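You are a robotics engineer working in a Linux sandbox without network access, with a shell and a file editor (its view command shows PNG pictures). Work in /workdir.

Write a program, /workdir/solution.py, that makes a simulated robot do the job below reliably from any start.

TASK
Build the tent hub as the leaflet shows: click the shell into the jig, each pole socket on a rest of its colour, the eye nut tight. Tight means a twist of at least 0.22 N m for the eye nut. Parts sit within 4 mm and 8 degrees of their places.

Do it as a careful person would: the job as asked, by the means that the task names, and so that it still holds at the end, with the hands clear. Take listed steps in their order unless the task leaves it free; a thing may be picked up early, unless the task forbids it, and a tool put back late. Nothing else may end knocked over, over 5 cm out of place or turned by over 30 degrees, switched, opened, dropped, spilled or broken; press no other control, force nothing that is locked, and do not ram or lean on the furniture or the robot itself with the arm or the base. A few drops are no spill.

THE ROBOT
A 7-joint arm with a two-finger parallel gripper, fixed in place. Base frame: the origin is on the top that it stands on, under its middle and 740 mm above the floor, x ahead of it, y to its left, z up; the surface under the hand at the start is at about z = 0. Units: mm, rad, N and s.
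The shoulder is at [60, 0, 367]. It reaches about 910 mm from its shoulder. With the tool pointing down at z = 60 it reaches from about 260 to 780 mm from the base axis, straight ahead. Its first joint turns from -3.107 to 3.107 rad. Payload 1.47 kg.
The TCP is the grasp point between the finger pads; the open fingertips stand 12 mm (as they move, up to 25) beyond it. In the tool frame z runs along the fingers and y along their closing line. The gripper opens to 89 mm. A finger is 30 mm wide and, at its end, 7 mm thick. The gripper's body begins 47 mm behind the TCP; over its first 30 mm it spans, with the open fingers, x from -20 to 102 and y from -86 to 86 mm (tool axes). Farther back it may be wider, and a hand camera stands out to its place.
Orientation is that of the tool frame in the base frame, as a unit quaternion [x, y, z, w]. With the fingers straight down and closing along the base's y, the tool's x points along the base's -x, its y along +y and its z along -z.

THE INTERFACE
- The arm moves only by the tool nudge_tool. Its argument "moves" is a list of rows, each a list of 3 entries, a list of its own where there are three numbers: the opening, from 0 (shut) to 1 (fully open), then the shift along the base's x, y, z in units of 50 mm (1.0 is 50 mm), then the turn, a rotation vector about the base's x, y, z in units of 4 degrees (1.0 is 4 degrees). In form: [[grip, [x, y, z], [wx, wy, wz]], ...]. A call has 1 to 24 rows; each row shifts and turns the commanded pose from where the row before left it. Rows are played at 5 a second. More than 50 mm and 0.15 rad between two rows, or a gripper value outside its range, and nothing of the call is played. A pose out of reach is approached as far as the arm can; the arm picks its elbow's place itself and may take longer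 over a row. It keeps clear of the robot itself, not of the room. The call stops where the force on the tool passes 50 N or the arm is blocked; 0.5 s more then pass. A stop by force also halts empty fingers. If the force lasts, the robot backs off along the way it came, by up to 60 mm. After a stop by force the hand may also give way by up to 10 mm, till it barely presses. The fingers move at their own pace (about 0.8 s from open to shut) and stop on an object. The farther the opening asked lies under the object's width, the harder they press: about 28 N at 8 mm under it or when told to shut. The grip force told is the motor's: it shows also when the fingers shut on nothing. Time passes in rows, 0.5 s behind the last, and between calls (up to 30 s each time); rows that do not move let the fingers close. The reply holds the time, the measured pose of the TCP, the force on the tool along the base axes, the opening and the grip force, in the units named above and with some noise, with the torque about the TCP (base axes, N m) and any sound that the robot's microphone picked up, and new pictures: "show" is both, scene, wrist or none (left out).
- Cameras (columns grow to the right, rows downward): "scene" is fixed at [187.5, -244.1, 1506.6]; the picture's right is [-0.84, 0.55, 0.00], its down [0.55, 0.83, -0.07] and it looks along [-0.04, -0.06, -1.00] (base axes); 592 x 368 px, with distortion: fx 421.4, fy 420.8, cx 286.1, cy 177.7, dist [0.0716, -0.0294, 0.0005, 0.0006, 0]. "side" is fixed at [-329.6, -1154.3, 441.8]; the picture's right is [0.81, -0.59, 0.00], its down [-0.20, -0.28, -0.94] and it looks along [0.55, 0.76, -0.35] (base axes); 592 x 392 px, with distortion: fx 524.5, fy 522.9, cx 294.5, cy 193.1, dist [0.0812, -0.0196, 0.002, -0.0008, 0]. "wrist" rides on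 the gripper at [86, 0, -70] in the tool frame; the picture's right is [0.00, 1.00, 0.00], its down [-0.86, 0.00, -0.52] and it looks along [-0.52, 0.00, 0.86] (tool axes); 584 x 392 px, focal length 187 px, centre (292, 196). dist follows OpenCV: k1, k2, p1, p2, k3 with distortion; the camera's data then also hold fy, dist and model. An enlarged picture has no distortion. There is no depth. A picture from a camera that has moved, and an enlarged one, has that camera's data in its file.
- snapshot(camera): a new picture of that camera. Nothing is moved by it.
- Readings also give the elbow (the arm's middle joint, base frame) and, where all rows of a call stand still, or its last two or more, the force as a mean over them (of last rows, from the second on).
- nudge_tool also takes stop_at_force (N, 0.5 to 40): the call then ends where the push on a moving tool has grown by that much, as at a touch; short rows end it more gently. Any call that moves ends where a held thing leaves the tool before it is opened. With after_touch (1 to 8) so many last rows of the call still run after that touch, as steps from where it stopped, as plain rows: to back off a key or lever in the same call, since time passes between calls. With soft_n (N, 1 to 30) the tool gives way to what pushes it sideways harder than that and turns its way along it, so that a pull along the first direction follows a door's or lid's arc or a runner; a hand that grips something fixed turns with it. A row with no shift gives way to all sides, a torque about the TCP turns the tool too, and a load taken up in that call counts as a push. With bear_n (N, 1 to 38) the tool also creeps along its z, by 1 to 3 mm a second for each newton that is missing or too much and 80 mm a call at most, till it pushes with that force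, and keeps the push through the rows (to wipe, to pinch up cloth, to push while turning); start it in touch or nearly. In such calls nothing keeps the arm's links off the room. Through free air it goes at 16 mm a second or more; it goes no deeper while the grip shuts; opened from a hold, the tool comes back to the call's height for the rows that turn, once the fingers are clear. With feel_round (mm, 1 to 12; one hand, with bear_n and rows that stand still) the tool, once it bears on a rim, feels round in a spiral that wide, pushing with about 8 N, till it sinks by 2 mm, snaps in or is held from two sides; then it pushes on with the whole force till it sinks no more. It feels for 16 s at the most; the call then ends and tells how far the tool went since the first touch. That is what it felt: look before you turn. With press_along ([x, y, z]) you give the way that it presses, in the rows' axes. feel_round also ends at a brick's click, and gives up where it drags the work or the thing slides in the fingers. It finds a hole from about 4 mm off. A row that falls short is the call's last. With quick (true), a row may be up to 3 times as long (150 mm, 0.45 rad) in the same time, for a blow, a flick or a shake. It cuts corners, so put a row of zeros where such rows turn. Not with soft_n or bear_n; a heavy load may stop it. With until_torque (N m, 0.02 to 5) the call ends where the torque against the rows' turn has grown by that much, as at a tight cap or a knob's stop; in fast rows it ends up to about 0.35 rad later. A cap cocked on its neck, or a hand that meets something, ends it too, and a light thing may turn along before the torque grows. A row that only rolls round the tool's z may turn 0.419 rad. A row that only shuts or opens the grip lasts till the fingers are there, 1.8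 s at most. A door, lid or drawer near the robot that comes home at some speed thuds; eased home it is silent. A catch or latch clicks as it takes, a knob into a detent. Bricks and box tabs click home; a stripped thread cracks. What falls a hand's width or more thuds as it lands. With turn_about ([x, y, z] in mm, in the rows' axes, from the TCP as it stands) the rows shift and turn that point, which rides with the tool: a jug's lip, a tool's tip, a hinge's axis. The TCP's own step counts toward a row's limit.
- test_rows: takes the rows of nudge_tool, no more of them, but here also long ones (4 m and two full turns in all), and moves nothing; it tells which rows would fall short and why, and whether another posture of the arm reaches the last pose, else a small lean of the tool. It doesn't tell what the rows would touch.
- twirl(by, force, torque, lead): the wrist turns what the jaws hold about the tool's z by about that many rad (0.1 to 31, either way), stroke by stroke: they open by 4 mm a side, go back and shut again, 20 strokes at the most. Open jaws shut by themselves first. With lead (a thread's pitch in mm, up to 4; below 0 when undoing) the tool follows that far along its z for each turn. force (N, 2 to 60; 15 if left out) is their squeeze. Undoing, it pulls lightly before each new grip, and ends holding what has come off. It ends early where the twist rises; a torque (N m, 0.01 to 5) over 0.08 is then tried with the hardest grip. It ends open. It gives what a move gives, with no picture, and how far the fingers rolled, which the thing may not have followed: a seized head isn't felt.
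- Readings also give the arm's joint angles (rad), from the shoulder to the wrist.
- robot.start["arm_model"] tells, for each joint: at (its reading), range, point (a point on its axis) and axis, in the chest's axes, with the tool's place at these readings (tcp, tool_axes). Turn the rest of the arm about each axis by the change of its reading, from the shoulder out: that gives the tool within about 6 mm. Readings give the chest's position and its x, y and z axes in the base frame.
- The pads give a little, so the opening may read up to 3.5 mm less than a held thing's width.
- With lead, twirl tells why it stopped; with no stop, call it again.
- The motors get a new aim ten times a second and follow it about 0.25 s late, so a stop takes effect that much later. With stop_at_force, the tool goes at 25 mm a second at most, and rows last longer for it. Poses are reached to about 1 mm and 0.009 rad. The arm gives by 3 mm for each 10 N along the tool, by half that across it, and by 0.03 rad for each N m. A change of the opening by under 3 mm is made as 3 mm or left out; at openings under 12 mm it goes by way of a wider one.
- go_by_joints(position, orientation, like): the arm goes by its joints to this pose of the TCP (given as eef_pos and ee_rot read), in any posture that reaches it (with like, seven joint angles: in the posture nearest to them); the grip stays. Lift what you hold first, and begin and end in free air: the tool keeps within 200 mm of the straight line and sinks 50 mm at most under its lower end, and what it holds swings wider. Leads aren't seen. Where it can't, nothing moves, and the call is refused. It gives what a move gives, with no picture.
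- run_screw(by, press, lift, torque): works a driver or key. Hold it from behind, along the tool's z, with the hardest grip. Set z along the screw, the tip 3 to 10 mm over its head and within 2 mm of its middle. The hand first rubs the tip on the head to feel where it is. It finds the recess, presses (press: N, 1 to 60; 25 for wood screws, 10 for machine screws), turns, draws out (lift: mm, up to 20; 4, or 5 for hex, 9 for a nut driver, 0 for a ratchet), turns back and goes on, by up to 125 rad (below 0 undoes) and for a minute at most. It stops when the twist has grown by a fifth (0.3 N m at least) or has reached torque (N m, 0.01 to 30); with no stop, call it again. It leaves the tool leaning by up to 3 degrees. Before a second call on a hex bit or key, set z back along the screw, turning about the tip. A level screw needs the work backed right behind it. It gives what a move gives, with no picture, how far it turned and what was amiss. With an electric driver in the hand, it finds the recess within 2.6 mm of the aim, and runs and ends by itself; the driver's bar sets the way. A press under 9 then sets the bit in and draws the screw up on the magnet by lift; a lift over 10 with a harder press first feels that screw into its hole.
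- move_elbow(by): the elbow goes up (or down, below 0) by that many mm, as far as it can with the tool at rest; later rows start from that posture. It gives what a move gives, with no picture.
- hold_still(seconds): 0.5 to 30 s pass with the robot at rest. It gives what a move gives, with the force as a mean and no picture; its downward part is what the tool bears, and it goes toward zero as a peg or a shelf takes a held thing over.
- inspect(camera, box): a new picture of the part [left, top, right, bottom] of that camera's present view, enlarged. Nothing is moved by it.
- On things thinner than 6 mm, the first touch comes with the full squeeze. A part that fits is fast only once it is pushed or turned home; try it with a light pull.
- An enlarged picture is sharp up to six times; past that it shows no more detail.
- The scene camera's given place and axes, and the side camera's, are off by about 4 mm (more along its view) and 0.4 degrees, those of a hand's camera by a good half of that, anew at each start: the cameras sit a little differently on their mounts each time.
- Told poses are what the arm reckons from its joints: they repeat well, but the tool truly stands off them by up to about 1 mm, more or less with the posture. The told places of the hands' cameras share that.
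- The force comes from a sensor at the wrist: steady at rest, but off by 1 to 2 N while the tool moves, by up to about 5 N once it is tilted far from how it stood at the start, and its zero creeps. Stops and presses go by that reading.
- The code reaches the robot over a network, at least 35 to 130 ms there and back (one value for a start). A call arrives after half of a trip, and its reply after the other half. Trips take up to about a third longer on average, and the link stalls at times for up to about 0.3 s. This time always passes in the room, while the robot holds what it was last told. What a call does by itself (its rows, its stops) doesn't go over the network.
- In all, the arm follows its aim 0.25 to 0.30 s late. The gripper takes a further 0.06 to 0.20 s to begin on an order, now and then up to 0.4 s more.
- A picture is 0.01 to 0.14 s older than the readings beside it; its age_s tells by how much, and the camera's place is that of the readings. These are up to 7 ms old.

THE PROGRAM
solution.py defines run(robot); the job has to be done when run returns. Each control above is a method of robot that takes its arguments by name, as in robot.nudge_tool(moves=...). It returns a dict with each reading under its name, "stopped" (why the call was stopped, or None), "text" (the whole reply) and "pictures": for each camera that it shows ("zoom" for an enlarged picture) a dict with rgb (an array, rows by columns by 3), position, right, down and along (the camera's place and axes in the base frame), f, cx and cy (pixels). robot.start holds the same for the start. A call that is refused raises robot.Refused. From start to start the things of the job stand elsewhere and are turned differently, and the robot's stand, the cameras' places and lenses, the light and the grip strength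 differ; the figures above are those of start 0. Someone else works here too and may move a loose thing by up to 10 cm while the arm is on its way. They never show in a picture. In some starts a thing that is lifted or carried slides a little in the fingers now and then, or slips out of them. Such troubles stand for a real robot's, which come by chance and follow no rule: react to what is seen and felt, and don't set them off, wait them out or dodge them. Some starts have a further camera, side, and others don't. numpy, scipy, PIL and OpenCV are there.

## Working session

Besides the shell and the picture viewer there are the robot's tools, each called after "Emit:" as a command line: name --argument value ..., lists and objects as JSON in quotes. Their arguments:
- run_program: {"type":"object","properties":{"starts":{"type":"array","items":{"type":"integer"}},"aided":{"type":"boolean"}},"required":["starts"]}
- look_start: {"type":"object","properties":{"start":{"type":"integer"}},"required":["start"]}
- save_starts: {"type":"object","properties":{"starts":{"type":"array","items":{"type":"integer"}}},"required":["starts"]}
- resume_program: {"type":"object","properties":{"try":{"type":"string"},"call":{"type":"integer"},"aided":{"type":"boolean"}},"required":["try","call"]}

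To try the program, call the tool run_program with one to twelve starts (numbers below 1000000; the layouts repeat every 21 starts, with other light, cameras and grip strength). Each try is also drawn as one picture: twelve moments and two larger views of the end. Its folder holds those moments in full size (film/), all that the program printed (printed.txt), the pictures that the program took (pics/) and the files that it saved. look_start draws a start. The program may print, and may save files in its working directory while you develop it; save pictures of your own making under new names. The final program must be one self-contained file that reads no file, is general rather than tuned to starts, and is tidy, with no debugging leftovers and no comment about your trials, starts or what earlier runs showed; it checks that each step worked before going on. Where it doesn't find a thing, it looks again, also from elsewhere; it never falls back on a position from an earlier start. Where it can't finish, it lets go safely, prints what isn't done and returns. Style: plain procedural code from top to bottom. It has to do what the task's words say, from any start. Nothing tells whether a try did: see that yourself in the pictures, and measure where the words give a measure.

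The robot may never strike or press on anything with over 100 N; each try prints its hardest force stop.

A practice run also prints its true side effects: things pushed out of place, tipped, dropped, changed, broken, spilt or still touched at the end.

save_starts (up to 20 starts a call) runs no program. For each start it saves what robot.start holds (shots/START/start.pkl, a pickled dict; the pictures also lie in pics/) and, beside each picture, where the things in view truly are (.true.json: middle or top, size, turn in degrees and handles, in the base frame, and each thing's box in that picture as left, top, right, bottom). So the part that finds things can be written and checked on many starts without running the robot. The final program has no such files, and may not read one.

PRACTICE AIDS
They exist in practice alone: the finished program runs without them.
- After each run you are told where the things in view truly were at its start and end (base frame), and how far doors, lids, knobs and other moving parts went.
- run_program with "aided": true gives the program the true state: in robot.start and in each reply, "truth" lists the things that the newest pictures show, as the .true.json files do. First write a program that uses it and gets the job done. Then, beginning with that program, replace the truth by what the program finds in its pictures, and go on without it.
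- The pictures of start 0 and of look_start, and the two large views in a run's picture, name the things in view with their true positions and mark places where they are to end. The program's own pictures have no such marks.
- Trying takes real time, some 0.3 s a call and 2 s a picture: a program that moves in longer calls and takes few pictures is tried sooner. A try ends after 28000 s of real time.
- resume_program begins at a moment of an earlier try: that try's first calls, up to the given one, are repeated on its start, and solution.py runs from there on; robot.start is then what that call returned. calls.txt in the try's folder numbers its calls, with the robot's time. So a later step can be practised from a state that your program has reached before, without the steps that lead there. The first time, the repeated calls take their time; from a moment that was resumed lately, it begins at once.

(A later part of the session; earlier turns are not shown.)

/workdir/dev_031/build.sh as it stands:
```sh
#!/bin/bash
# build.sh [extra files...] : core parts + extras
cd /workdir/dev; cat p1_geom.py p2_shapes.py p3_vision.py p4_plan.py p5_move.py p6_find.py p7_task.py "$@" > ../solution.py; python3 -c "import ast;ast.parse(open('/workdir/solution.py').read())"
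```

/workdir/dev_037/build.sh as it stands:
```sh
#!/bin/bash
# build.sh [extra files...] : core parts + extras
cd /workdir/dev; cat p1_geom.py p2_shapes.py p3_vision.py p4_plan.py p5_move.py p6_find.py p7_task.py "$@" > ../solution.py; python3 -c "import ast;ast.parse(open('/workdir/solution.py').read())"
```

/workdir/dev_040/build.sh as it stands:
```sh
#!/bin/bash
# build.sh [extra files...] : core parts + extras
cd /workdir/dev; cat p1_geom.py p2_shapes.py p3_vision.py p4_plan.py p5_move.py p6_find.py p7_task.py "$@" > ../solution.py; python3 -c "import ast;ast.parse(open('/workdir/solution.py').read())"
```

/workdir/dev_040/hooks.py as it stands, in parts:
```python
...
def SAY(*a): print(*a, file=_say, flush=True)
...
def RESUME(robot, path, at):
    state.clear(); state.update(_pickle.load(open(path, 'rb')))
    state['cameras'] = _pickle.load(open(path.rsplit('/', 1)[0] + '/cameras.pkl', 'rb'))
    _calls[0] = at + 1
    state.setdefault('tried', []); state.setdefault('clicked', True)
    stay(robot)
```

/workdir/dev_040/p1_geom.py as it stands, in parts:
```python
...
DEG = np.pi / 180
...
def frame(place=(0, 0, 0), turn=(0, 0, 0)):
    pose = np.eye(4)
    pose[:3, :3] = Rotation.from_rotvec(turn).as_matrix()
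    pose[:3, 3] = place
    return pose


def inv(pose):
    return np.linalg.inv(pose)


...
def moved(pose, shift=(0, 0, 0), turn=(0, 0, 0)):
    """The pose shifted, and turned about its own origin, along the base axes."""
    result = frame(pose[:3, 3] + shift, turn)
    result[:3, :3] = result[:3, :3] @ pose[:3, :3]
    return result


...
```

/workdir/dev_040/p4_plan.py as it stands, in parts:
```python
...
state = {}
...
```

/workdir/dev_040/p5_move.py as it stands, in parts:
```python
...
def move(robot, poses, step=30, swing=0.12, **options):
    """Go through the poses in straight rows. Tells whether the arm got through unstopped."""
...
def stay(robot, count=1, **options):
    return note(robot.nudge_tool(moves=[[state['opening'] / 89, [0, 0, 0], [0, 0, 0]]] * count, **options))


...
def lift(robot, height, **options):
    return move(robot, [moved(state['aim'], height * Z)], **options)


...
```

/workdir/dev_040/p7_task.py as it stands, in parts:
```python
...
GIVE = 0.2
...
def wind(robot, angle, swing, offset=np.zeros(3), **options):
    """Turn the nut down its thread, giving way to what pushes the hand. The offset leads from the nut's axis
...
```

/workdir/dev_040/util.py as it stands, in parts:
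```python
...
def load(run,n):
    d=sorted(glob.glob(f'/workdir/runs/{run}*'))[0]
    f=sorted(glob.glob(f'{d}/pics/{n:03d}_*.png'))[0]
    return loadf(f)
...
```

```bash
cd /workdir; grep -h 'heard:' runs/03[3-9]*/trace.txt runs/040*/trace.txt | sed -E 's/.*heard: ([a-z, ]+).*/\1/' | sort | uniq -c; grep 'heard:.*pop' runs/03[3-9]*/trace.txt runs/040*/trace.txt | cut -c1-220; grep 'heard:.*snap' runs/03[7-9]*/trace.txt runs/040*/trace.txt | sed -E 's/.trace.txt//' | cut -c1-130 | head -50; grep -h grasp runs/040*/printed.txt | head -3
```

```text
      4 pop
     36 snap
      1 thud
      2 thud 
      1 thud, thud
runs/038_start44/trace.txt:276 nudge 4  t509 [452.4 -41.2 119.6] F [0.2, 0.0, -1.6] T 0.01 w 8.0 28.2   heard: pop
runs/038_start46/trace.txt:313 nudge 5 {'until_torque': 0.15} t584 [ 467.3 -240.5  115. ] F [-0.7, 0.7, -1.1] T 0.04 w 8.1 27.7   heard: pop
runs/040_start66/trace.txt:351 nudge 10 {'stop_at_force': 4} t655 [415.9  -5.7 119.5] F [-2.3, -0.4, 1.1] T 0.02 w 7.9 28.0  stopped in row 6: the force on the tool changed by as much a heard: pop
runs/040_start69/trace.txt:294 nudge 10 {'stop_at_force': 4} t554 [ 488.8 -149.   115.1] F [-1.4, 0.6, 0.9] T 0.02 w 8.1 28.5  stopped in row 7: the force on the tool changed by as much a heard: pop
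runs/037_start26:59 nudge 1  t165 [ 244.1 -172.1   63.4] F [-3.3, 1.7, 21.5] T 0.0 w 13.7 28.3   heard: snap
runs/037_start32:78 nudge 1  t227 [450.7 -42.4  63.6] F [-3.9, 0.4, 21.7] T -0.04 w 14.0 27.7   heard: snap
runs/037_start36:75 nudge 1  t221 [ 289. -250.   63.] F [-3.0, 2.8, 23.1] T -0.02 w 14.0 27.9   heard: snap
runs/037_start37:49 nudge 1  t130 [ 523.9 -113.4   63.5] F [-4.0, 0.6, 21.5] T -0.01 w 14.0 28.2   heard: snap
runs/037_start38:78 nudge 1  t189 [ 522.9 -115.4   63.6] F [-4.7, 0.2, 23.4] T 0.06 w 13.9 27.6   heard: snap
runs/037_start39:50 nudge 1  t144 [301.6 289.2  63.3] F [-1.1, -2.3, 22.1] T 0.05 w 13.7 28.1   heard: snap
runs/037_start40:74 nudge 1  t197 [382.6 -41.8  62.9] F [-4.2, 1.0, 23.7] T 0.0 w 14.1 28.1   heard: snap
runs/037_start51:52 nudge 1  t135 [ 523.5 -111.9   62.8] F [-3.5, 1.4, 22.6] T 0.02 w 14.0 28.0   heard: snap
runs/038_start42:49 nudge 1  t128 [ 241.4 -350.3   65.1] F [-1.4, 4.2, 23.3] T 0.01 w 14.1 28.1   heard: snap
runs/038_start44:53 nudge 1  t125 [452.1 -43.3  63.1] F [-3.9, -0.3, 24.1] T 0.05 w 14.1 27.8   heard: snap
runs/038_start46:48 nudge 1  t119 [ 468.1 -241.4   63.2] F [-3.8, 2.1, 20.6] T -0.03 w 14.0 27.9   heard: snap
runs/038_start49:64 nudge 1  t159 [ 240.2 -251.6   63.9] F [-0.2, 2.4, 20.7] T -0.04 w 13.9 28.3   heard: snap
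runs/038_start56:54 nudge 1  t134 [453.1 -41.7  63.8] F [-4.1, 1.0, 20.8] T 0.01 w 14.0 28.1   heard: snap
runs/038_start59:49 nudge 1  t107 [ 523.6 -113.2   63. ] F [-3.8, 1.0, 24.5] T -0.01 w 14.1 27.8   heard: snap
runs/038_start60:50 nudge 1  t128 [301.  289.1  62.9] F [-1.9, -2.8, 21.3] T 0.0 w 13.7 27.6   heard: snap
runs/038_start61:72 nudge 1  t163 [382.5 -42.2  62.9] F [-2.5, 1.0, 21.6] T 0.04 w 14.0 27.8   heard: snap
runs/039_start43:56 nudge 1  t136 [489.5 -77.1  67. ] F [-2.4, 0.6, 21.8] T 0.05 w 13.6 28.2   heard: snap
runs/039_start45:54 nudge 1  t140 [418.6  -6.5  63.5] F [-4.3, 0.0, 23.8] T 0.02 w 14.0 28.0   heard: snap
runs/039_start47:59 nudge 1  t164 [ 242.8 -170.8   64.6] F [-2.2, 1.5, 20.0] T 0.04 w 14.0 27.7   heard: snap
runs/039_start48:49 nudge 1  t135 [ 487.8 -149.5   64. ] F [-3.6, 1.3, 20.9] T 0.03 w 13.6 27.9   heard: snap
runs/039_start50:51 nudge 1  t153 [ 524.5 -113.3   62.9] F [-3.0, 0.7, 21.1] T 0.01 w 13.9 27.9   heard: snap
runs/039_start52:55 nudge 1  t138 [ 522.6 -115.1   64.1] F [-3.4, 0.4, 20.5] T 0.06 w 14.0 27.1   heard: snap
runs/039_start53:47 nudge 1  t124 [453.1 -42.9  63.4] F [-4.4, 0.8, 21.8] T -0.02 w 14.1 27.7   heard: snap
runs/039_start54:50 nudge 1  t138 [ 452.6 -112.4   63.3] F [-3.8, 2.4, 21.0] T -0.02 w 14.1 28.1   heard: snap
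runs/040_start55:57 nudge 1  t138 [450.2 288.7  62.6] F [-2.9, -2.0, 21.5] T -0.01 w 14.0 28.1   heard: snap
runs/040_start57:70 nudge 1  t181 [ 289.4 -250.6   63.4] F [-3.8, 2.0, 18.9] T -0.03 w 14.1 28.4   heard: snap
runs/040_start58:50 nudge 1  t119 [ 523.6 -113.4   62.3] F [-4.1, 1.6, 23.4] T -0.01 w 13.9 28.1   heard: snap
runs/040_start63:49 nudge 1  t136 [ 241.1 -351.    66.7] F [-0.8, 2.4, 21.3] T 0.01 w 14.1 27.9   heard: snap
runs/040_start64:64 nudge 1  t169 [489.3 -78.5  63. ] F [-3.7, 0.6, 20.5] T -0.03 w 14.1 27.1   heard: snap
runs/040_start65:49 nudge 1  t134 [452.3 -43.1  62.8] F [-5.0, 0.6, 21.3] T 0.07 w 13.9 27.6   heard: snap
runs/040_start66:54 nudge 1  t132 [417.4  -6.8  63. ] F [-3.5, -0.9, 23.2] T 0.0 w 13.9 28.0   heard: snap
runs/040_start67:48 nudge 1  t127 [ 467.7 -240.3   63.1] F [-3.0, 0.9, 20.0] T 0.02 w 14.0 27.8   heard: snap
runs/040_start68:57 nudge 1  t151 [ 243.1 -171.7   65.5] F [-2.1, 2.2, 18.9] T -0.04 w 14.1 27.5   heard: snap
runs/040_start69:51 nudge 1  t132 [ 488.  -150.    62.7] F [-3.8, 0.8, 23.1] T 0.02 w 13.5 28.2   heard: snap
runs/040_start70:48 nudge 1  t131 [ 240.4 -250.8   64. ] F [-0.9, 2.5, 19.5] T 0.01 w 13.5 27.8   heard: snap
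runs/040_start72:49 nudge 1  t140 [ 523.  -113.2   62.4] F [-4.4, 0.3, 21.1] T 0.04 w 14.1 28.2   heard: snap
```

```bash
cd /workdir; python3 - <<'EOF'
import pickle,glob,numpy as np
for f in sorted(glob.glob('runs/040*/log.pkl'))+sorted(glob.glob('runs/039*/log.pkl')):
    s=pickle.load(open(f,'rb'))['state']; print(f.split('/')[1], s['bias'].round(2), s['fix']['wrist'][:3,3].round(1))
EOF
grep -n -B12 -A6 'heard: snap' runs/038_start46/trace.txt | tail -20 | cut -c1-150
```

```text
040_start55 [-0.8 -0.8  0.2] [ 1.3  0.2 -3.9]
040_start57 [-0.5  0.7 -0.2] [ 0.6 -0.4 -0.4]
040_start58 [-1.   0.   0.1] [2.8 0.7 2.1]
040_start63 [-0.5 -0.7 -0.1] [-1.7 -0.  -4.4]
040_start64 [-1.16  0.27  0.07] [2.8 1.  1.4]
040_start65 [0.7 0.3 0.1] [-0.5 -1.8 -2.8]
040_start66 [-1.14  0.4   0.13] [ 1.1  1.8 -1. ]
040_start67 [ 0.34 -1.    0.37] [ 2.1  1.6 -5.5]
040_start68 [-0.9  1.1 -0.5] [-0.6  4.  -2.8]
040_start69 [-0.96 -0.57 -0.13] [-0.9 -0.3  2.1]
040_start70 [ 0.8  -0.53 -0.  ] [ 1.7  1.6 -1.4]
040_start72 [ 0.5  -1.07  0.2 ] [-0.5 -1.4  0.2]
039_start43 [-1.1 -0.5 -0.3] [-0.3  1.  -2.9]
039_start45 [ 0.6  0.3 -0.1] [ 0.5  2.7 -3.9]
039_start47 [ 0.1  -1.31  0.1 ] [ 1.4  1.8 -1.7]
039_start48 [ 0.84  0.7  -0.03] [ 1.9 -2.8  0.4]
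039_start50 [-0.3  -0.97  0.1 ] [-1.1 -1.2  4.3]
039_start52 [ 0.7  -0.87 -0.1 ] [-0.7  0.6  3. ]
039_start53 [ 0.8 -1.   0.2] [-0.9  0.3  0.4]
039_start54 [ 1.1   0.14 -0.1 ] [-2.8  0.4 -0.2]
55-  > examine_held shell True [-0.5 -0.1 58.2] change [-0. -0.  0.] turn [-0.  0.  0.] q [0.47 0.47 0.51 0.39] (1.2s)
56-38 nudge 1  t108 [ 466.9 -240.4  120.6] F [0.3, -0.1, -1.1] T 0.0 w 14.0 27.8   
57-39 nudge 5 {'stop_at_force': 8} t110 [ 467.  -240.6   79.4] F [0.4, 0.1, -1.1] T 0.01 w 14.0 27.7   
58-40 nudge 10 {'stop_at_force': 4} t112 [ 467.7 -240.9   64.6] F [0.9, -1.1, -0.3] T -0.01 w 14.0 28.2  stopped in row 10: the force on the tool chan
59-  > set_down left 2.1 part [ 466.6 -241.3    6.3] tilt 0.1 yaw 14.3 target [ 465.9 -240.6    4.2] tilt 0.0 yaw 14.3 (0.0s)
60-41 nudge 1  t113 [ 467.6 -241.    64.6] F [1.8, -1.4, 1.9] T -0.03 w 14.0 27.7   
61-42 nudge 1  t114 [ 467.7 -241.    64.5] F [-0.3, -0.1, 5.2] T -0.01 w 14.0 27.8   
62-43 nudge 1  t115 [ 467.9 -241.1   64.4] F [-2.0, 1.0, 9.8] T 0.0 w 14.0 27.8   
63-44 nudge 1  t116 [ 468.  -241.2   64.4] F [-1.4, 0.8, 11.2] T 0.0 w 14.0 28.3   
64-45 nudge 1  t116 [ 468.1 -241.2   64.4] F [-1.6, 0.8, 14.6] T 0.0 w 14.0 27.8   
65-46 nudge 1  t117 [ 468.3 -241.2   64.3] F [-2.6, 1.4, 16.9] T 0.0 w 14.0 27.7   
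66-47 nudge 1  t118 [ 468.3 -241.3   64.3] F [-2.8, 1.7, 20.6] T -0.01 w 14.0 28.5   
67:48 nudge 1  t119 [ 468.1 -241.4   63.2] F [-3.8, 2.1, 20.6] T -0.03 w 14.0 27.9   heard: snap
68-49 nudge 14  t122 [ 468.1 -241.3   63.2] F [6.0, -3.7, -7.6] T -0.01 w 14.0 27.7   
69-50 nudge 1  t123 [ 468.1 -241.3   63.2] F [4.1, -2.5, -2.9] T -0.04 w 14.0 27.9   
70-51 nudge 1  t125 [ 468.  -241.3   63.1] F [0.0, 0.3, -0.3] T 0.0 w 22.0 0.1   mean force: [0.21, 0.17, -0.14]
71-52 nudge 5  t127 [ 467.1 -240.6  121.7] F [0.3, -0.1, 0.0] T -0.01 w 22.0 0.0   
72-  > plan_pick buffer ring seat cost 3.4 [456.7 135.9  32.9] tilt 0.0 yaw 18.4 op 48 (0.6s)
73-CHECKPOINT handle buffer ring call 52
```

```bash
cd /workdir; awk '/heard: pop/{on=1} on' runs/038_start46/trace.txt | head -60 | cut -c1-150; grep -n 'clicked' dev_037/p5_move.py dev_037/p7_task.py
```

```text
313 nudge 5 {'until_torque': 0.15} t584 [ 467.3 -240.5  115. ] F [-0.7, 0.7, -1.1] T 0.04 w 8.1 27.7   heard: pop
314 nudge 5 {'until_torque': 0.15} t586 [ 467.3 -240.4  114.9] F [-0.2, 0.4, -0.2] T 0.01 w 8.1 27.9   
315 nudge 5 {'until_torque': 0.15} t587 [ 467.4 -240.6  114.7] F [0.6, -0.3, 0.2] T 0.01 w 8.1 27.6   
316 nudge 5 {'until_torque': 0.15} t589 [ 467.3 -240.7  114.6] F [-0.6, 0.9, 3.0] T 0.05 w 8.1 27.5   
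317 nudge 5 {'until_torque': 0.15} t590 [ 467.1 -240.6  114.4] F [-0.1, -0.5, 0.3] T 0.02 w 8.1 27.6   
318 nudge 5 {'until_torque': 0.15} t592 [ 467.1 -240.6  114.4] F [-1.4, 0.5, 2.5] T 0.03 w 8.1 28.5   
319 nudge 5 {'until_torque': 0.15} t594 [ 467.  -240.5  114.3] F [0.0, -0.3, 0.2] T 0.02 w 8.1 28.0   
320 nudge 3  t595 [ 467.4 -240.6  114.5] F [-0.6, -0.1, -4.2] T 0.02 w 8.1 28.0   
321 nudge 1  t596 [ 467.2 -240.8  114.3] F [-1.3, 0.5, -1.4] T 0.03 w 8.1 28.0   
322 nudge 1  t597 [ 467.4 -240.5  114. ] F [0.2, -0.2, 0.0] T 0.0 w 52.0 0.1   mean force: [-0.02, 0.0, -0.28]
323 nudge 24  t602 [ 467.9 -241.7  113.1] F [0.4, 0.2, -0.3] T 0.01 w 52.0 0.1   
324 nudge 1  t603 [ 467.7 -241.2  113.2] F [0.3, 0.4, -0.1] T 0.0 w 52.0 0.0   
325 nudge 1  t605 [ 467.7 -241.1  112.9] F [0.1, -0.1, -0.3] T 0.01 w 12.7 0.0   mean force: [0.18, -0.04, -0.28]
326 nudge 12 {'until_torque': 0.1} t608 [ 467.7 -241.   112.7] F [0.5, 1.1, 0.2] T 0.04 w 13.7 1.1   
327 nudge 12 {'until_torque': 0.1} t611 [ 467.3 -241.3  112.6] F [-1.1, -1.4, 0.4] T 0.04 w 13.3 0.6   
328 nudge 12 {'until_torque': 0.1} t614 [ 467.1 -240.9  111.6] F [-1.7, -0.2, 0.3] T 0.04 w 13.3 0.8   
329 nudge 12 {'until_torque': 0.1} t617 [ 467.2 -240.8  111.3] F [0.0, 1.2, -0.3] T 0.04 w 13.3 1.2   
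330 nudge 2  t618 [ 467.2 -242.   111.4] F [0.7, -0.2, 0.0] T 0.0 w 12.7 0.1   
331 nudge 1  t619 [ 466.9 -240.8  111.4] F [-0.9, 1.9, 0.3] T 0.01 w 8.1 27.8   mean force: [-0.39, 1.2, 0.2]
332 nudge 1  t620 [ 466.8 -240.7  111.4] F [-0.8, 1.3, 2.5] T 0.02 w 8.1 27.9   
333 nudge 1  t621 [ 466.8 -240.7  111.4] F [-2.6, 2.7, 7.5] T 0.02 w 8.1 27.7   
334 nudge 1  t622 [ 466.8 -240.7  111.4] F [-1.8, 2.3, 8.9] T 0.02 w 8.1 28.3   
335 nudge 1  t623 [ 466.8 -240.7  111.3] F [-3.9, 2.5, 13.7] T 0.02 w 8.1 27.9   
336 nudge 1  t623 [ 466.8 -240.7  111.3] F [-3.2, 2.0, 15.0] T 0.03 w 8.1 28.3   
337 nudge 1  t624 [ 466.8 -240.6  111.3] F [-3.3, 2.5, 19.0] T 0.02 w 8.1 27.6   
338 nudge 1  t625 [ 466.7 -240.6  111.3] F [-2.5, 2.0, 20.2] T 0.02 w 8.1 27.9   
339 nudge 1  t626 [ 466.7 -240.6  111.3] F [-4.3, 3.5, 25.2] T 0.04 w 8.1 27.4   
340 nudge 1  t627 [ 466.7 -240.6  111.2] F [-3.7, 3.2, 26.6] T 0.02 w 8.1 27.4   
341 nudge 1  t628 [ 466.6 -240.6  111. ] F [-3.7, 3.2, 29.9] T 0.03 w 8.1 27.8   
342 nudge 1  t628 [ 466.6 -240.7  109.9] F [-2.3, 2.2, 29.1] T 0.02 w 8.1 27.8   
343 nudge 1  t629 [ 466.6 -240.6  109.7] F [-1.5, 0.0, 29.7] T 0.04 w 8.1 27.4   
344 nudge 1  t630 [ 466.6 -240.4  107.4] F [-0.9, 0.0, 30.0] T 0.01 w 8.1 28.2   
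345 nudge 1  t631 [ 466.6 -240.5  107.4] F [-1.7, 2.0, 33.4] T -0.02 w 8.1 28.0   
346 nudge 1  t632 [ 466.6 -240.5  107.4] F [-1.9, 0.9, 36.9] T 0.02 w 8.1 27.7   
347 nudge 23  t637 [ 466.9 -240.5  107.7] F [0.0, -0.1, -3.9] T 0.01 w 8.1 28.1   
348 nudge 1  t638 [ 466.9 -240.6  107.4] F [-2.1, 1.4, 1.5] T 0.02 w 8.1 27.5   
349 nudge 1  t639 [ 467.7 -241.   106.9] F [0.4, -0.1, 0.2] T 0.01 w 52.0 0.1   mean force: [-0.05, 0.11, 0.38]
350 nudge 24  t644 [ 467.7 -241.   112.3] F [0.3, 0.0, 0.1] T 0.01 w 52.0 0.1   
351 nudge 1  t645 [ 467.6 -241.2  112.2] F [0.2, 0.0, 0.1] T 0.01 w 52.0 0.1   
352 nudge 1  t647 [ 467.6 -241.2  112.2] F [0.3, 0.1, 0.0] T 0.01 w 12.7 0.1   mean force: [0.26, 0.03, 0.08]
353 nudge 10 {'until_torque': 0.1} t649 [ 467.1 -240.4  111.5] F [-0.1, 0.5, 0.1] T 0.04 w 13.3 1.5   
354 nudge 10 {'until_torque': 0.1} t652 [ 467.1 -240.5  111.4] F [0.1, 0.1, 0.0] T 0.04 w 13.7 0.8   
355 nudge 10 {'until_torque': 0.1} t654 [ 467.1 -240.6  111.3] F [0.3, 0.1, -0.1] T 0.03 w 13.7 1.5   
356 nudge 10 {'until_torque': 0.1} t657 [ 466.8 -240.7  110.4] F [0.5, 0.2, 0.5] T 0.04 w 13.3 0.8   
357 nudge 10 {'until_torque': 0.1} t660 [ 467.3 -240.3  110.1] F [0.1, 0.1, -0.2] T 0.04 w 13.7 1.1   
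358 nudge 2  t661 [ 467.6 -240.3  110. ] F [0.4, -0.2, -0.1] T 0.01 w 12.7 0.2   
359 nudge 1  t662 [ 467.5 -240.4  110. ] F [0.4, -0.1, -0.1] T 0.01 w 52.0 0.2   mean force: [0.44, -0.17, -0.09]
360 nudge 24  t668 [ 467.8 -240.2  111.5] F [0.3, -0.1, 0.1] T 0.0 w 52.0 0.1   
361 nudge 1  t668 [ 468.  -240.7  112.1] F [0.8, -0.2, 0.4] T 0.0 w 52.0 0.1   
362 nudge 1  t670 [ 467.7 -240.5  111.6] F [0.6, -0.3, 0.0] T 0.0 w 12.7 0.0   mean force: [0.58, -0.32, 0.0]
363 nudge 11 {'until_torque': 0.1} t673 [ 467.5 -240.4  111.5] F [0.3, -0.3, 0.2] T 0.03 w 13.3 1.2   
364 nudge 11 {'until_torque': 0.1} t676 [ 467.4 -240.7  111.3] F [0.3, 0.2, 0.2] T 0.03 w 13.7 1.0   
365 nudge 11 {'until_torque': 0.1} t678 [ 467.1 -241.   110.9] F [-1.1, -1.9, 0.5] T 0.04 w 13.3 0.4   
366 nudge 11 {'until_torque': 0.1} t681 [ 466.7 -240.8  110.7] F [-1.3, 0.3, 0.3] T 0.04 w 13.3 1.1   
367 nudge 11 {'until_torque': 0.1} t684 [ 467.  -240.5  110.2] F [-0.6, -0.3, -0.1] T 0.04 w 13.3 1.0   
368 nudge 2  t685 [ 467.4 -241.3  110.2] F [0.6, -0.2, 0.0] T 0.0 w 12.7 0.0   
369 nudge 1  t686 [ 467.5 -241.1  110.1] F [0.6, -0.2, 0.0] T 0.0 w 52.0 0.0   mean force: [0.6, -0.12, 0.03]
370 nudge 24  t692 [ 467.  -241.2  111.4] F [0.4, -0.1, 0.1] T 0.01 w 52.0 0.0   
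371 nudge 1  t693 [ 467.  -240.9  111.1] F [0.3, -0.4, -0.1] T 0.02 w 52.0 0.0   
372 nudge 1  t694 [ 466.9 -241.   111. ] F [0.3, -0.2, -0.2] T 0.01 w 12.7 0.0   mean force: [0.24, -0.34, -0.16]
dev_037/p5_move.py:12:                 force=np.array(reply['contact_force']), clicked='snap' in heard or state['clicked'] and 'pop' not in heard)
dev_037/p7_task.py:176:        if state['clicked'] or state['force'][2] > 36:
dev_037/p7_task.py:178:    state['clicked'] = is_fast(robot)
dev_037/p7_task.py:179:    return state['clicked']
dev_037/p7_task.py:237:        if not (free and state['clicked']):
dev_037/p7_task.py:243:        if not (state['clicked'] or click_in(robot)):
dev_037/p7_task.py:356:    state.update(bias=np.zeros(3), clicked=False)
```

```bash
cd /workdir; grep -E 'heard:.*(pop|snap)' runs/0[0-2]*/trace.txt runs/03[0-6]*/trace.txt | sed -E 's/.trace.txt//; s/stopped in row.*heard/heard/' | cut -c1-150
```

```text
runs/012_start1:51 nudge 15 {'stop_at_force': 30} t128 [490.1 -77.8  60.6] F [-6.8, 0.2, 26.5] T -0.01 w 13.9 27.9   heard: snap
runs/013_start1:62 nudge 1  t131 [489.5 -77.8  63. ] F [-5.2, -0.1, 22.1] T 0.0 w 13.9 27.9   heard: snap
runs/014_start1:51 nudge 12 {'stop_at_force': 30} t125 [489.7 -77.7  62.7] F [-6.8, 2.1, 24.2] T -0.01 w 13.9 28.0   heard: snap
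runs/015_start1:47 nudge 12 {'stop_at_force': 30} t112 [489.1 -77.6  62.5] F [-7.9, 1.3, 24.1] T 0.01 w 13.5 28.4   heard: snap
runs/016_start1:46 nudge 13 {'stop_at_force': 28} t122 [489.5 -77.5  62.3] F [-8.0, 1.3, 25.2] T 0.0 w 13.5 28.5   heard: snap
runs/017_start1:46 nudge 13 {'stop_at_force': 28} t112 [489.8 -77.8  63.1] F [-7.4, 1.1, 24.4] T 0.01 w 13.5 27.6   heard: snap
runs/019_start1:284 nudge 2 {'bear_n': 8, 'feel_round': 3} t528 [488.2 -76.8 116.5] F [-2.3, -3.5, 8.0] T 0.02 w 7.9 27.8   mean force: [-1.44, 0.83, 
runs/020_start1:295 nudge 1  t526 [488.7 -75.7 116.5] F [-1.3, -5.5, 1.2] T 0.03 w 7.9 27.6   heard: pop
runs/021_start1:335 nudge 1  t632 [489.  -77.4 139. ] F [-1.5, 0.5, 5.4] T 0.0 w 0.0 21.9   mean force: [-0.69, 0.36, 2.32] | heard: pop
runs/026_start0:49 nudge 13 {'stop_at_force': 28} t108 [ 238.  -346.9   65.5] F [-2.7, 5.4, 23.3] T 0.01 w 13.7 27.7   heard: snap
runs/026_start12:68 nudge 13 {'stop_at_force': 28} t137 [ 454.  -112.2   63.8] F [-6.9, 2.7, 24.0] T 0.03 w 14.1 28.0   heard: snap
runs/026_start3:58 nudge 13 {'stop_at_force': 28} t140 [417.3  -8.3  58.4] F [-4.3, -3.8, 24.2] T 0.01 w 13.6 27.8   heard: snap
runs/026_start6:123 nudge 13 {'stop_at_force': 28} t229 [ 486.8 -147.6   63.7] F [-7.7, 3.6, 23.4] T 0.01 w 13.6 28.5   heard: snap
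runs/027_start0:43 nudge 13 {'stop_at_force': 28} t103 [ 237.5 -347.5   63.9] F [-1.9, 6.3, 22.4] T 0.01 w 14.1 27.7   heard: snap
runs/027_start0:398 nudge 5  t677 [ 240.  -351.1  165.7] F [-0.1, -0.8, -0.8] T 0.0 w 8.0 28.0   heard: pop
runs/027_start12:43 nudge 13 {'stop_at_force': 28} t103 [ 454.6 -111.9   61.5] F [-6.4, 4.1, 23.4] T 0.01 w 14.1 27.9   heard: snap
runs/027_start5:56 nudge 13 {'stop_at_force': 28} t122 [ 241.6 -170.4   62.8] F [-1.6, 1.0, 22.7] T -0.01 w 14.0 28.2   heard: snap
runs/027_start6:45 nudge 18 {'stop_at_force': 38} t113 [ 488.3 -149.1   57.8] F [-11.9, 2.7, 27.3] T 0.01 w 13.6 27.9   heard: snap
runs/027_start6:264 nudge 24 {'until_torque': 0.1} t505 [ 488.5 -148.8  113. ] F [-6.6, 0.5, 5.7] T 0.03 w 8.0 27.5   heard: pop
runs/029_start6:6 nudge 1  t706 [ 488.2 -148.2  112. ] F [-0.4, -0.1, -4.1] T -0.01 w 8.0 27.8   heard: pop
runs/029_start6:18 nudge 1  t717 [ 488.4 -148.2  108. ] F [-8.1, 2.4, 18.4] T 0.03 w 8.0 28.2   heard: snap
runs/030_start0:49 nudge 1  t97 [ 237.7 -347.4   66.2] F [-1.7, 3.7, 21.9] T 0.01 w 14.1 28.8   heard: snap
runs/030_start5:57 nudge 1  t113 [ 243.7 -172.    65. ] F [-1.4, 0.9, 19.2] T -0.03 w 14.0 28.4   heard: snap
runs/031_start23:49 nudge 1  t94 [452.1 -43.2  63.3] F [-3.9, -0.1, 20.9] T 0.04 w 14.1 27.8   heard: snap
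runs/031_start23:325 nudge 1  t563 [451.7 -41.  111.2] F [-0.2, 0.5, 0.0] T 0.01 w 52.1 0.0   mean force: [0.58, 0.54, 0.21] | heard: pop
runs/031_start23:385 nudge 1  t698 [452.1 -41.7 108.6] F [-4.9, 1.2, 19.9] T 0.14 w 8.0 27.7   heard: snap
runs/031_start25:53 nudge 1  t102 [ 466.9 -241.4   63.1] F [-4.3, 1.9, 22.2] T -0.02 w 13.6 28.2   heard: snap
runs/031_start28:54 nudge 1  t104 [ 239.8 -251.3   63.2] F [-0.5, 1.8, 20.0] T 0.06 w 14.0 27.7   heard: snap
runs/031_start30:48 nudge 1  t100 [ 524.1 -113.1   62.9] F [-3.7, 1.0, 21.0] T -0.01 w 14.1 27.7   heard: snap
runs/031_start34:51 nudge 1  t101 [450.2 288.4  63.1] F [-3.6, -2.1, 24.3] T -0.01 w 13.9 27.9   heard: snap
runs/031_start35:69 nudge 1  t121 [452.6 -42.3  62.9] F [-3.6, 0.6, 21.2] T 0.01 w 13.7 27.4   heard: snap
```

```bash
cd /workdir; cat > dev/x21.py <<'EOF'
def press(robot, top=30):
    for _ in range(30):
        move(robot, [moved(state['aim'], GIVE * state['force'] * [1, 1, 0] - 1.0 * Z)])
        if state['clicked'] or state['force'][2] > top:
            break
    SAY('pressed', state['clicked'], state['tool'][:3, 3].round(1))
    move(robot, [state['tool']])
def down(robot, push=2.5):
    for _ in range(30):
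        if state['force'][2] > push - 0.6: break
        load = state['force'] * [1, 1, 0]
        move(robot, [moved(state['aim'], GIVE * load * (np.linalg.norm(load) > 1.5) - 0.5 * Z)])
    SAY('touch', state['tool'][:3, 3].round(1))
def run(robot):
    RESUME(robot, '/workdir/runs/040_start69/cp277.pkl', 294)
    state['aim'] = state['tool']; state['opening'] = 0; state['clicked'] = False
    state['grip'] = inv(frame([0.1, 0, 45.6], np.pi * Y))
    lift(robot, 5); stay(robot)
    down(robot)
    press(robot, 27)
    lift(robot, 5); stay(robot)
    down(robot)
EOF
sed -i 's/^    stay(robot)$/    if state.get("held") is None and robot.start["gripper_width"] < 10: state["opening"] = 0\n    stay(robot)/' dev/hooks.py; tail -8 dev/hooks.py
cd dev; ./build.sh x21.py hooks.py
```

```text
        _pickle.dump(dict(log=_LOG, state={k: v for k, v in state.items() if k not in ('cameras', 'reply')}), open('log.pkl', 'wb'))
def RESUME(robot, path, at):
    state.clear(); state.update(_pickle.load(open(path, 'rb')))
    state['cameras'] = _pickle.load(open(path.rsplit('/', 1)[0] + '/cameras.pkl', 'rb'))
    _calls[0] = at + 1
    state.setdefault('tried', []); state.setdefault('clicked', True)
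    if state.get("held") is None and robot.start["gripper_width"] < 10: state["opening"] = 0
    stay(robot)
```

Emit:
resume_program --try "040_start69" --call 294

```text
start 69: the program ran to its end; ended at 588 s after 39 calls; force stops 0; side effects: hub nut is still touched; picture: runs/042_start69/film.png
truly, at the start (base frame, mm): buffer ring middle [340.0, -245.0, 9.0], turned 107.0 degrees; blue pole socket middle [167.0, 258.0, 9.0], turned 18.0 degrees; blue pole socket middle [246.0, -198.0, 9.0], turned -160.0 degrees; blue pole socket middle [482.0, 48.0, 9.0], turned -46.0 degrees; blue pole socket middle [359.0, 173.0, 9.0], turned 145.0 degrees; red pole socket middle [238.0, 89.0, 17.0], turned 45.0 degrees; red pole socket middle [322.0, 4.0, 17.0], turned 45.0 degrees; hub cover middle [741.0, -476.0, 9.0], turned -134.0 degrees; thick washer middle [667.0, -414.0, 4.0], turned 58.0 degrees; hub shell middle [683.0, -229.0, 33.0], turned -106.0 degrees; eye nut middle [439.0, -356.0, 9.0], turned 11.0 degrees; socket rest middle [283.0, 50.0, 9.0], turned -45.0 degrees; leaflet middle [780.0, -3.0, 133.0], turned -46.0 degrees
truly, at the end (base frame, mm): blue pole socket middle [555.0, -131.0, 26.0], turned 15.0 degrees; blue pole socket middle [438.0, -100.0, 26.0], turned 135.0 degrees; blue pole socket middle [536.0, -197.0, 26.0], turned -45.0 degrees; blue pole socket middle [507.0, -81.0, 26.0], turned 75.0 degrees; red pole socket middle [422.0, -167.0, 26.0], turned -165.0 degrees; red pole socket middle [471.0, -214.0, 26.0], turned -105.0 degrees; hub cover middle [488.0, -148.0, 45.0], turned -119.0 degrees; thick washer middle [488.0, -148.0, 58.0], turned 90.0 degrees; hub shell middle [488.0, -148.0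, 38.0], turned -105.0 degrees; eye nut middle [488.0, -149.0, 96.0], turned 120.0 degrees; socket rest middle [283.0, 50.0, 9.0], turned -45.0 degrees; leaflet middle [780.0, -3.0, 133.0], turned -46.0 degrees
```

```bash
cd /workdir; cut -c1-130 runs/042*/trace.txt
```

```text
296 nudge 1  t555 [ 488.8 -149.1  115.3] F [-1.9, 0.7, 0.7] T 0.01 w 8.1 28.1   mean force: [-1.68, 0.58, 0.72]
297 nudge 1  t557 [ 487.3 -149.1  119.1] F [0.2, -0.3, -0.4] T -0.02 w 8.1 28.2   
298 nudge 1  t558 [ 488.8 -149.6  120.1] F [0.3, -0.5, -0.7] T -0.03 w 8.1 28.2   mean force: [0.25, -0.41, -0.65]
299 nudge 1  t559 [ 488.6 -149.5  119.7] F [0.2, -0.4, -0.9] T -0.02 w 8.1 27.5   
300 nudge 1  t560 [ 488.6 -149.7  119.4] F [0.2, -0.4, -0.6] T -0.03 w 8.1 28.3   
301 nudge 1  t561 [ 488.5 -149.7  119. ] F [0.5, -0.3, -0.7] T -0.02 w 8.1 27.7   
302 nudge 1  t562 [ 488.4 -149.4  118.4] F [0.2, -0.3, -0.8] T -0.02 w 8.1 28.5   
303 nudge 1  t562 [ 488.6 -149.5  117.8] F [0.2, 0.1, -0.5] T -0.02 w 8.1 28.4   
304 nudge 1  t563 [ 488.6 -149.5  117.5] F [0.4, -0.2, -0.6] T -0.02 w 8.1 27.9   
305 nudge 1  t564 [ 488.5 -149.5  117.1] F [0.4, -0.5, -0.7] T -0.02 w 8.1 28.1   
306 nudge 1  t565 [ 488.4 -149.4  116.8] F [0.4, -0.4, -0.6] T -0.01 w 8.1 28.0   
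307 nudge 1  t566 [ 488.5 -149.7  116.2] F [0.3, -0.3, -0.3] T -0.01 w 8.1 28.0   
308 nudge 1  t567 [ 488.7 -149.7  116.1] F [-0.4, -0.1, 2.3] T -0.02 w 8.1 28.1   
touch [ 487.7 -150.3  116. ]
309 nudge 1  t568 [ 488.8 -149.7  116.1] F [-1.1, 0.2, 4.9] T -0.01 w 8.1 28.0   
310 nudge 1  t568 [ 489.1 -149.5  116.1] F [-2.1, 0.7, 7.4] T -0.01 w 8.1 28.2   
311 nudge 1  t569 [ 488.9 -149.6  116.1] F [-1.0, 1.4, 8.9] T -0.02 w 8.1 28.0   
312 nudge 1  t570 [ 489.1 -149.4  116.1] F [-2.5, 0.4, 11.1] T -0.01 w 8.1 27.9   
313 nudge 1  t571 [ 488.9 -149.4  116. ] F [-1.3, 0.8, 11.9] T -0.02 w 8.1 27.8   
314 nudge 1  t572 [ 488.9 -149.4  116. ] F [-1.6, 1.0, 12.1] T -0.01 w 8.1 27.8   
315 nudge 1  t572 [ 489.  -149.4  116. ] F [-2.2, 1.4, 14.2] T -0.01 w 8.1 27.5   
316 nudge 1  t573 [ 488.9 -149.4  116. ] F [-2.6, 1.1, 17.9] T -0.02 w 8.1 28.0   
317 nudge 1  t574 [ 488.9 -149.3  116. ] F [-2.3, 0.9, 17.6] T -0.01 w 8.1 27.7   
318 nudge 1  t575 [ 488.7 -149.1  115.8] F [-1.8, 0.8, 19.0] T -0.01 w 8.1 27.6   
319 nudge 1  t576 [ 488.1 -148.9  114.8] F [-2.3, 1.0, 19.6] T -0.01 w 8.1 27.6   heard: snap
pressed True [ 487.1 -149.5  114.7]
320 nudge 1  t577 [ 487.6 -148.9  114.9] F [0.8, 1.3, 0.5] T -0.01 w 8.1 28.1   
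321 nudge 1  t578 [ 487.3 -149.1  119.5] F [0.5, -0.7, -0.8] T -0.01 w 8.1 28.2   
322 nudge 1  t578 [ 487.8 -148.8  119.7] F [0.3, -0.4, -0.6] T 0.0 w 8.1 28.4   mean force: [0.45, -0.45, -0.77]
323 nudge 1  t579 [ 487.7 -148.9  119.7] F [0.4, -0.5, -0.9] T 0.0 w 8.1 28.0   
324 nudge 1  t580 [ 487.7 -148.8  118.4] F [0.3, -0.6, -0.7] T 0.0 w 8.1 28.1   
325 nudge 1  t581 [ 487.6 -148.8  118.5] F [0.4, -0.4, -0.7] T -0.01 w 8.1 27.6   
326 nudge 1  t582 [ 487.8 -149.   117.2] F [0.3, -0.2, -0.8] T 0.0 w 8.1 27.4   
327 nudge 1  t582 [ 487.7 -149.   117.3] F [0.2, -0.5, -0.6] T -0.01 w 8.1 28.6   
328 nudge 1  t583 [ 487.7 -149.   117.3] F [0.5, -0.4, -0.6] T -0.01 w 8.1 27.8   
329 nudge 1  t584 [ 487.8 -149.1  115.9] F [0.6, -0.4, -0.6] T -0.01 w 8.1 28.0   
330 nudge 1  t585 [ 487.7 -149.1  116. ] F [0.5, -0.3, -0.5] T -0.01 w 8.1 27.9   
331 nudge 1  t586 [ 487.7 -149.1  116. ] F [0.5, -0.2, -0.6] T -0.01 w 8.1 27.9   
332 nudge 1  t586 [ 487.7 -149.   115.1] F [0.6, -0.5, 0.0] T -0.01 w 8.1 28.1   
333 nudge 1  t587 [ 487.7 -149.   115.1] F [0.5, -0.2, 0.0] T -0.01 w 8.1 28.2   
334 nudge 1  t588 [ 487.8 -149.   115.1] F [0.0, -0.3, 2.6] T -0.02 w 8.1 27.8   
touch [ 486.8 -149.6  115. ]
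```

```bash
cd /workdir; python3 - <<'EOF'
s=open('dev/x21.py').read()
s=s[:s.index("    lift(robot, 5); stay(robot)")]+'''    state['weight'] = -0.7
    lift(robot, -1)
    wind(robot, 2.2 - state['joints'][6], 0.14, -inv(state['grip'])[:3, 3], until_torque=0.15)
    for up in (3, 5):
        SAY('=== up', up)
        lift(robot, up); stay(robot)
        press(robot, 27)
        if state['clicked']: return
    for turn in (3, -6):
        SAY('=== turn', turn)
        lift(robot, 3); move(robot, [moved(state['aim'], turn=turn * DEG * Z)])
        press(robot, 27)
        if state['clicked']: return
'''
open('dev/x22.py','w').write(s)
EOF
cd dev; ./build.sh x22.py hooks.py
```

```text
(no output)
```

Emit:
resume_program --try "040_start69" --call 294

```text
start 69: the program ran to its end; ended at 629 s after 82 calls; force stops 0; side effects: hub nut is still touched; picture: runs/043_start69/film.png
truly, at the start (base frame, mm): buffer ring middle [340.0, -245.0, 9.0], turned 107.0 degrees; blue pole socket middle [167.0, 258.0, 9.0], turned 18.0 degrees; blue pole socket middle [246.0, -198.0, 9.0], turned -160.0 degrees; blue pole socket middle [482.0, 48.0, 9.0], turned -46.0 degrees; blue pole socket middle [359.0, 173.0, 9.0], turned 145.0 degrees; red pole socket middle [238.0, 89.0, 17.0], turned 45.0 degrees; red pole socket middle [322.0, 4.0, 17.0], turned 45.0 degrees; hub cover middle [741.0, -476.0, 9.0], turned -134.0 degrees; thick washer middle [667.0, -414.0, 4.0], turned 58.0 degrees; hub shell middle [683.0, -229.0, 33.0], turned -106.0 degrees; eye nut middle [439.0, -356.0, 9.0], turned 11.0 degrees; socket rest middle [283.0, 50.0, 9.0], turned -45.0 degrees; leaflet middle [780.0, -3.0, 133.0], turned -46.0 degrees
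truly, at the end (base frame, mm): blue pole socket middle [555.0, -131.0, 26.0], turned 16.0 degrees; blue pole socket middle [439.0, -99.0, 26.0], turned 136.0 degrees; blue pole socket middle [536.0, -198.0, 26.0], turned -44.0 degrees; blue pole socket middle [507.0, -81.0, 26.0], turned 76.0 degrees; red pole socket middle [421.0, -165.0, 26.0], turned -164.0 degrees; red pole socket middle [470.0, -214.0, 26.0], turned -104.0 degrees; hub cover middle [488.0, -148.0, 45.0], turned -122.0 degrees; thick washer middle [487.0, -148.0, 58.0], turned 88.0 degrees; hub shell middle [488.0, -149.0, 38.0], turned -107.0 degrees; eye nut middle [488.0, -149.0, 95.0], turned -147.0 degrees; socket rest middle [283.0, 50.0, 9.0], turned -45.0 degrees; leaflet middle [780.0, -3.0, 133.0], turned -46.0 degrees
```

```bash
cd /workdir; cut -c1-130 runs/043*/trace.txt
```

```text
296 nudge 1  t555 [ 488.8 -149.1  115.3] F [-1.9, 0.7, 0.9] T 0.01 w 8.1 28.1   mean force: [-1.67, 0.58, 0.72]
297 nudge 1  t556 [ 488.8 -149.2  115.3] F [-1.8, 0.7, 0.5] T 0.0 w 8.1 28.2   
298 nudge 6 {'until_torque': 0.15} t558 [ 488.8 -149.1  115. ] F [-0.4, 2.9, 2.4] T 0.03 w 8.1 27.7   
299 nudge 6 {'until_torque': 0.15} t560 [ 488.9 -149.2  114.9] F [2.4, -0.6, 2.1] T 0.0 w 8.1 28.7   
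300 nudge 6 {'until_torque': 0.15} t562 [ 488.7 -149.5  114.8] F [0.5, 0.3, 3.2] T 0.02 w 8.1 28.3   
301 nudge 6 {'until_torque': 0.15} t563 [ 488.7 -149.2  114.7] F [0.2, -0.8, 0.4] T 0.0 w 8.1 28.1   
302 nudge 6 {'until_torque': 0.15} t565 [ 488.6 -149.1  114.4] F [-1.3, -0.3, 3.3] T 0.03 w 8.1 29.0   
303 nudge 6 {'until_torque': 0.15} t567 [ 488.6 -149.1  114.3] F [-0.5, 0.0, 0.1] T -0.01 w 8.1 28.0   
=== up 3
304 nudge 1  t568 [ 488.8 -149.4  116. ] F [0.6, -0.5, -4.1] T 0.0 w 8.1 28.2   
305 nudge 1  t569 [ 488.6 -149.1  115.6] F [0.4, -0.6, -4.0] T -0.02 w 8.1 27.9   mean force: [0.37, -0.64, -3.83]
306 nudge 1  t569 [ 488.6 -149.2  115.5] F [-1.0, -0.1, -0.8] T 0.0 w 8.1 27.9   
307 nudge 1  t570 [ 488.6 -149.1  115.5] F [-0.2, -0.4, -0.5] T 0.0 w 8.1 27.0   
308 nudge 1  t571 [ 488.4 -149.3  115.5] F [-0.9, 0.1, 2.4] T 0.01 w 8.1 27.7   
309 nudge 1  t572 [ 488.5 -149.4  115.5] F [-2.1, 0.8, 5.4] T 0.01 w 8.1 27.7   
310 nudge 1  t573 [ 488.4 -149.4  115.4] F [-1.9, 0.4, 7.1] T 0.02 w 8.1 28.1   
311 nudge 1  t574 [ 488.4 -149.4  115.4] F [-2.5, 0.4, 9.3] T 0.02 w 8.1 27.9   
312 nudge 1  t574 [ 488.6 -149.4  115.4] F [-3.1, 1.0, 11.9] T 0.02 w 8.1 27.3   
313 nudge 1  t575 [ 488.5 -149.4  115.3] F [-2.8, 0.7, 13.5] T 0.02 w 8.1 27.7   
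314 nudge 1  t576 [ 488.4 -149.5  115.2] F [-2.0, 0.7, 15.9] T 0.02 w 8.1 27.7   
315 nudge 1  t577 [ 488.3 -149.7  115.1] F [-1.9, 1.3, 17.4] T 0.01 w 8.1 28.6   
316 nudge 1  t578 [ 488.6 -149.8  115. ] F [-3.1, 0.4, 19.9] T 0.03 w 8.1 28.2   
317 nudge 1  t578 [ 488.4 -149.4  114. ] F [-2.7, 1.6, 20.6] T -0.01 w 8.1 28.3   
318 nudge 1  t579 [ 488.4 -149.4  114. ] F [-2.8, 1.5, 22.0] T 0.01 w 8.1 28.0   
319 nudge 1  t580 [ 488.4 -149.4  114. ] F [-1.4, 1.0, 23.2] T 0.02 w 8.1 28.4   
320 nudge 1  t581 [ 488.4 -149.4  114. ] F [-2.5, 1.3, 25.9] T 0.02 w 8.1 28.4   
321 nudge 1  t582 [ 488.3 -149.3  114. ] F [-1.7, 1.0, 27.4] T 0.02 w 8.1 27.9   
pressed False [ 487.3 -149.9  113.9]
322 nudge 1  t583 [ 488.2 -149.6  114.2] F [0.9, 0.1, 0.3] T -0.02 w 8.1 27.4   
=== up 5
323 nudge 1  t584 [ 488.  -150.   117.7] F [-0.2, -0.2, -4.2] T -0.01 w 8.1 28.0   
324 nudge 1  t585 [ 488.3 -150.   117.8] F [-0.9, 0.2, -4.2] T 0.0 w 8.1 27.7   mean force: [-0.55, -0.1, -4.22]
325 nudge 1  t585 [ 488.1 -149.9  117.7] F [-0.5, -0.1, -3.7] T 0.0 w 8.1 28.1   
326 nudge 1  t586 [ 487.8 -149.6  116.3] F [0.0, -0.6, -4.1] T 0.0 w 8.1 28.0   
327 nudge 1  t587 [ 487.9 -149.5  115.3] F [0.1, -0.3, -2.2] T -0.01 w 8.1 27.9   
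328 nudge 1  t588 [ 488.  -149.4  115.2] F [0.2, 0.1, -0.2] T 0.0 w 8.1 27.9   
329 nudge 1  t589 [ 488.1 -149.4  115.2] F [-0.5, 0.1, 2.6] T 0.0 w 8.1 28.0   
330 nudge 1  t590 [ 488.2 -149.5  115.1] F [-1.7, 0.8, 5.1] T 0.0 w 8.1 28.4   
331 nudge 1  t590 [ 488.2 -149.7  115.1] F [-2.2, 1.7, 7.7] T 0.01 w 8.1 28.0   
332 nudge 1  t591 [ 488.2 -149.5  115. ] F [-2.2, 0.9, 9.6] T 0.03 w 8.1 27.4   
333 nudge 1  t592 [ 488.2 -149.7  115. ] F [-2.2, 1.7, 12.0] T 0.02 w 8.1 27.5   
334 nudge 1  t593 [ 488.1 -149.6  114.9] F [-2.5, 0.8, 13.9] T 0.02 w 8.1 27.7   
335 nudge 1  t594 [ 488.2 -149.6  114.9] F [-3.0, 0.7, 16.2] T 0.03 w 8.1 27.9   
336 nudge 1  t594 [ 488.  -150.   114.6] F [-2.1, 1.2, 17.3] T 0.03 w 8.1 28.3   
337 nudge 1  t595 [ 488.1 -150.1  114.5] F [-3.2, 0.6, 19.8] T 0.02 w 8.1 27.4   
338 nudge 1  t596 [ 487.9 -150.1  114.4] F [-2.4, 0.1, 19.1] T 0.03 w 8.1 28.3   
339 nudge 1  t597 [ 488.1 -149.4  113.9] F [-1.6, 2.1, 19.8] T 0.0 w 8.1 27.8   
340 nudge 1  t598 [ 488.1 -149.4  113.9] F [-1.4, 1.0, 22.8] T 0.03 w 8.1 28.2   
341 nudge 1  t599 [ 488.1 -149.4  113.9] F [-2.6, 1.4, 25.7] T 0.02 w 8.1 27.5   
342 nudge 1  t600 [ 488.  -149.4  113.9] F [-1.6, 0.8, 27.4] T 0.03 w 8.1 27.6   
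pressed False [ 487.  -150.   113.8]
343 nudge 1  t600 [ 487.7 -149.8  114.2] F [0.7, 0.5, 1.3] T 0.01 w 8.1 27.7   
=== turn 3
344 nudge 1  t601 [ 487.2 -149.3  115.6] F [0.3, -0.4, -3.9] T -0.02 w 8.1 28.3   
345 nudge 1  t602 [ 487.7 -149.8  115.9] F [0.3, -0.5, -3.9] T -0.02 w 8.1 28.1   
346 nudge 1  t603 [ 488.2 -150.2  115.3] F [-1.2, 1.2, -0.7] T -0.03 w 8.1 28.1   
347 nudge 1  t604 [ 488.  -150.   115.3] F [-0.9, 0.9, 0.1] T -0.03 w 8.1 28.2   
348 nudge 1  t604 [ 488.  -149.9  115.2] F [-1.1, 1.0, 2.3] T -0.03 w 8.1 28.4   
349 nudge 1  t605 [ 488.1 -149.9  115.1] F [-1.7, 1.4, 5.2] T -0.03 w 8.1 27.9   
350 nudge 1  t606 [ 488.  -149.8  115.1] F [-1.6, 1.0, 6.9] T -0.03 w 8.1 27.8   
351 nudge 1  t607 [ 488.  -149.9  115.1] F [-2.2, 1.2, 9.6] T -0.04 w 8.1 27.7   
352 nudge 1  t608 [ 487.9 -149.8  115. ] F [-1.7, 1.0, 11.3] T -0.04 w 8.1 27.8   
353 nudge 1  t608 [ 488.  -149.9  115. ] F [-2.5, 1.2, 13.4] T -0.04 w 8.1 28.1   
354 nudge 1  t609 [ 487.9 -149.9  114.9] F [-1.8, 0.8, 14.9] T -0.04 w 8.1 28.0   
355 nudge 1  t610 [ 487.9 -150.   114.9] F [-2.4, 1.1, 17.5] T -0.04 w 8.1 27.4   
356 nudge 1  t611 [ 487.4 -149.9  114.6] F [-2.4, 0.8, 19.6] T -0.05 w 8.1 28.1   
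357 nudge 1  t612 [ 487.8 -149.4  113.8] F [-7.2, 1.0, 32.3] T -0.03 w 8.1 28.1   
pressed False [ 486.8 -150.   113.7]
358 nudge 1  t613 [ 487.5 -149.8  114. ] F [0.8, 1.0, 0.7] T -0.01 w 8.1 27.9   
=== turn -6
359 nudge 1  t614 [ 487.1 -150.   115.7] F [0.4, -0.1, -3.8] T -0.02 w 8.1 27.8   
360 nudge 1  t614 [ 487.2 -149.9  115.6] F [0.0, -0.9, -3.7] T 0.01 w 8.1 27.7   
361 nudge 1  t615 [ 487.3 -149.8  115.5] F [-0.5, -1.3, -3.3] T 0.0 w 8.1 28.2   
362 nudge 1  t616 [ 487.9 -150.1  115.4] F [-1.6, 0.4, 0.4] T 0.01 w 8.1 27.4   
363 nudge 1  t617 [ 487.7 -149.9  115.3] F [-1.3, 0.8, 2.8] T 0.01 w 8.1 27.9   
364 nudge 1  t618 [ 487.8 -149.9  115.3] F [-2.3, 1.0, 5.3] T 0.02 w 8.1 27.9   
365 nudge 1  t619 [ 487.5 -150.1  115.2] F [-1.5, 1.4, 6.7] T 0.02 w 8.1 27.9   
366 nudge 1  t619 [ 487.7 -150.   115.2] F [-2.3, 1.1, 9.2] T 0.01 w 8.1 28.6   
367 nudge 1  t620 [ 487.5 -150.1  115.1] F [-1.7, 1.5, 10.8] T 0.03 w 8.1 27.5   
368 nudge 1  t621 [ 487.6 -150.1  115.1] F [-2.7, 1.2, 13.5] T 0.02 w 8.1 27.9   
369 nudge 1  t622 [ 487.5 -150.   115. ] F [-2.4, 0.5, 15.2] T 0.03 w 8.1 28.3   
370 nudge 1  t623 [ 487.5 -150.2  114.9] F [-2.9, 0.7, 17.3] T 0.03 w 8.1 28.1   
371 nudge 1  t624 [ 487.  -150.5  114.5] F [-2.2, 0.9, 18.3] T 0.02 w 8.1 28.1   
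372 nudge 1  t624 [ 487.  -150.4  114.5] F [-2.5, 0.6, 18.9] T 0.02 w 8.1 28.4   
373 nudge 1  t625 [ 487.2 -150.4  114.5] F [-3.1, 0.8, 21.5] T 0.02 w 8.1 27.5   
374 nudge 1  t626 [ 487.1 -150.4  114.5] F [-2.4, 1.6, 23.3] T 0.0 w 8.1 28.1   
375 nudge 1  t627 [ 487.4 -149.7  113.6] F [0.4, 2.6, 22.3] T 0.02 w 8.1 28.1   
376 nudge 1  t628 [ 487.5 -149.7  113.6] F [-2.9, 1.4, 27.3] T 0.01 w 8.1 27.8   
pressed False [ 486.5 -150.3  113.5]
377 nudge 1  t629 [ 487.3 -150.1  113.8] F [0.2, 0.9, 0.5] T -0.03 w 8.1 27.7   
```

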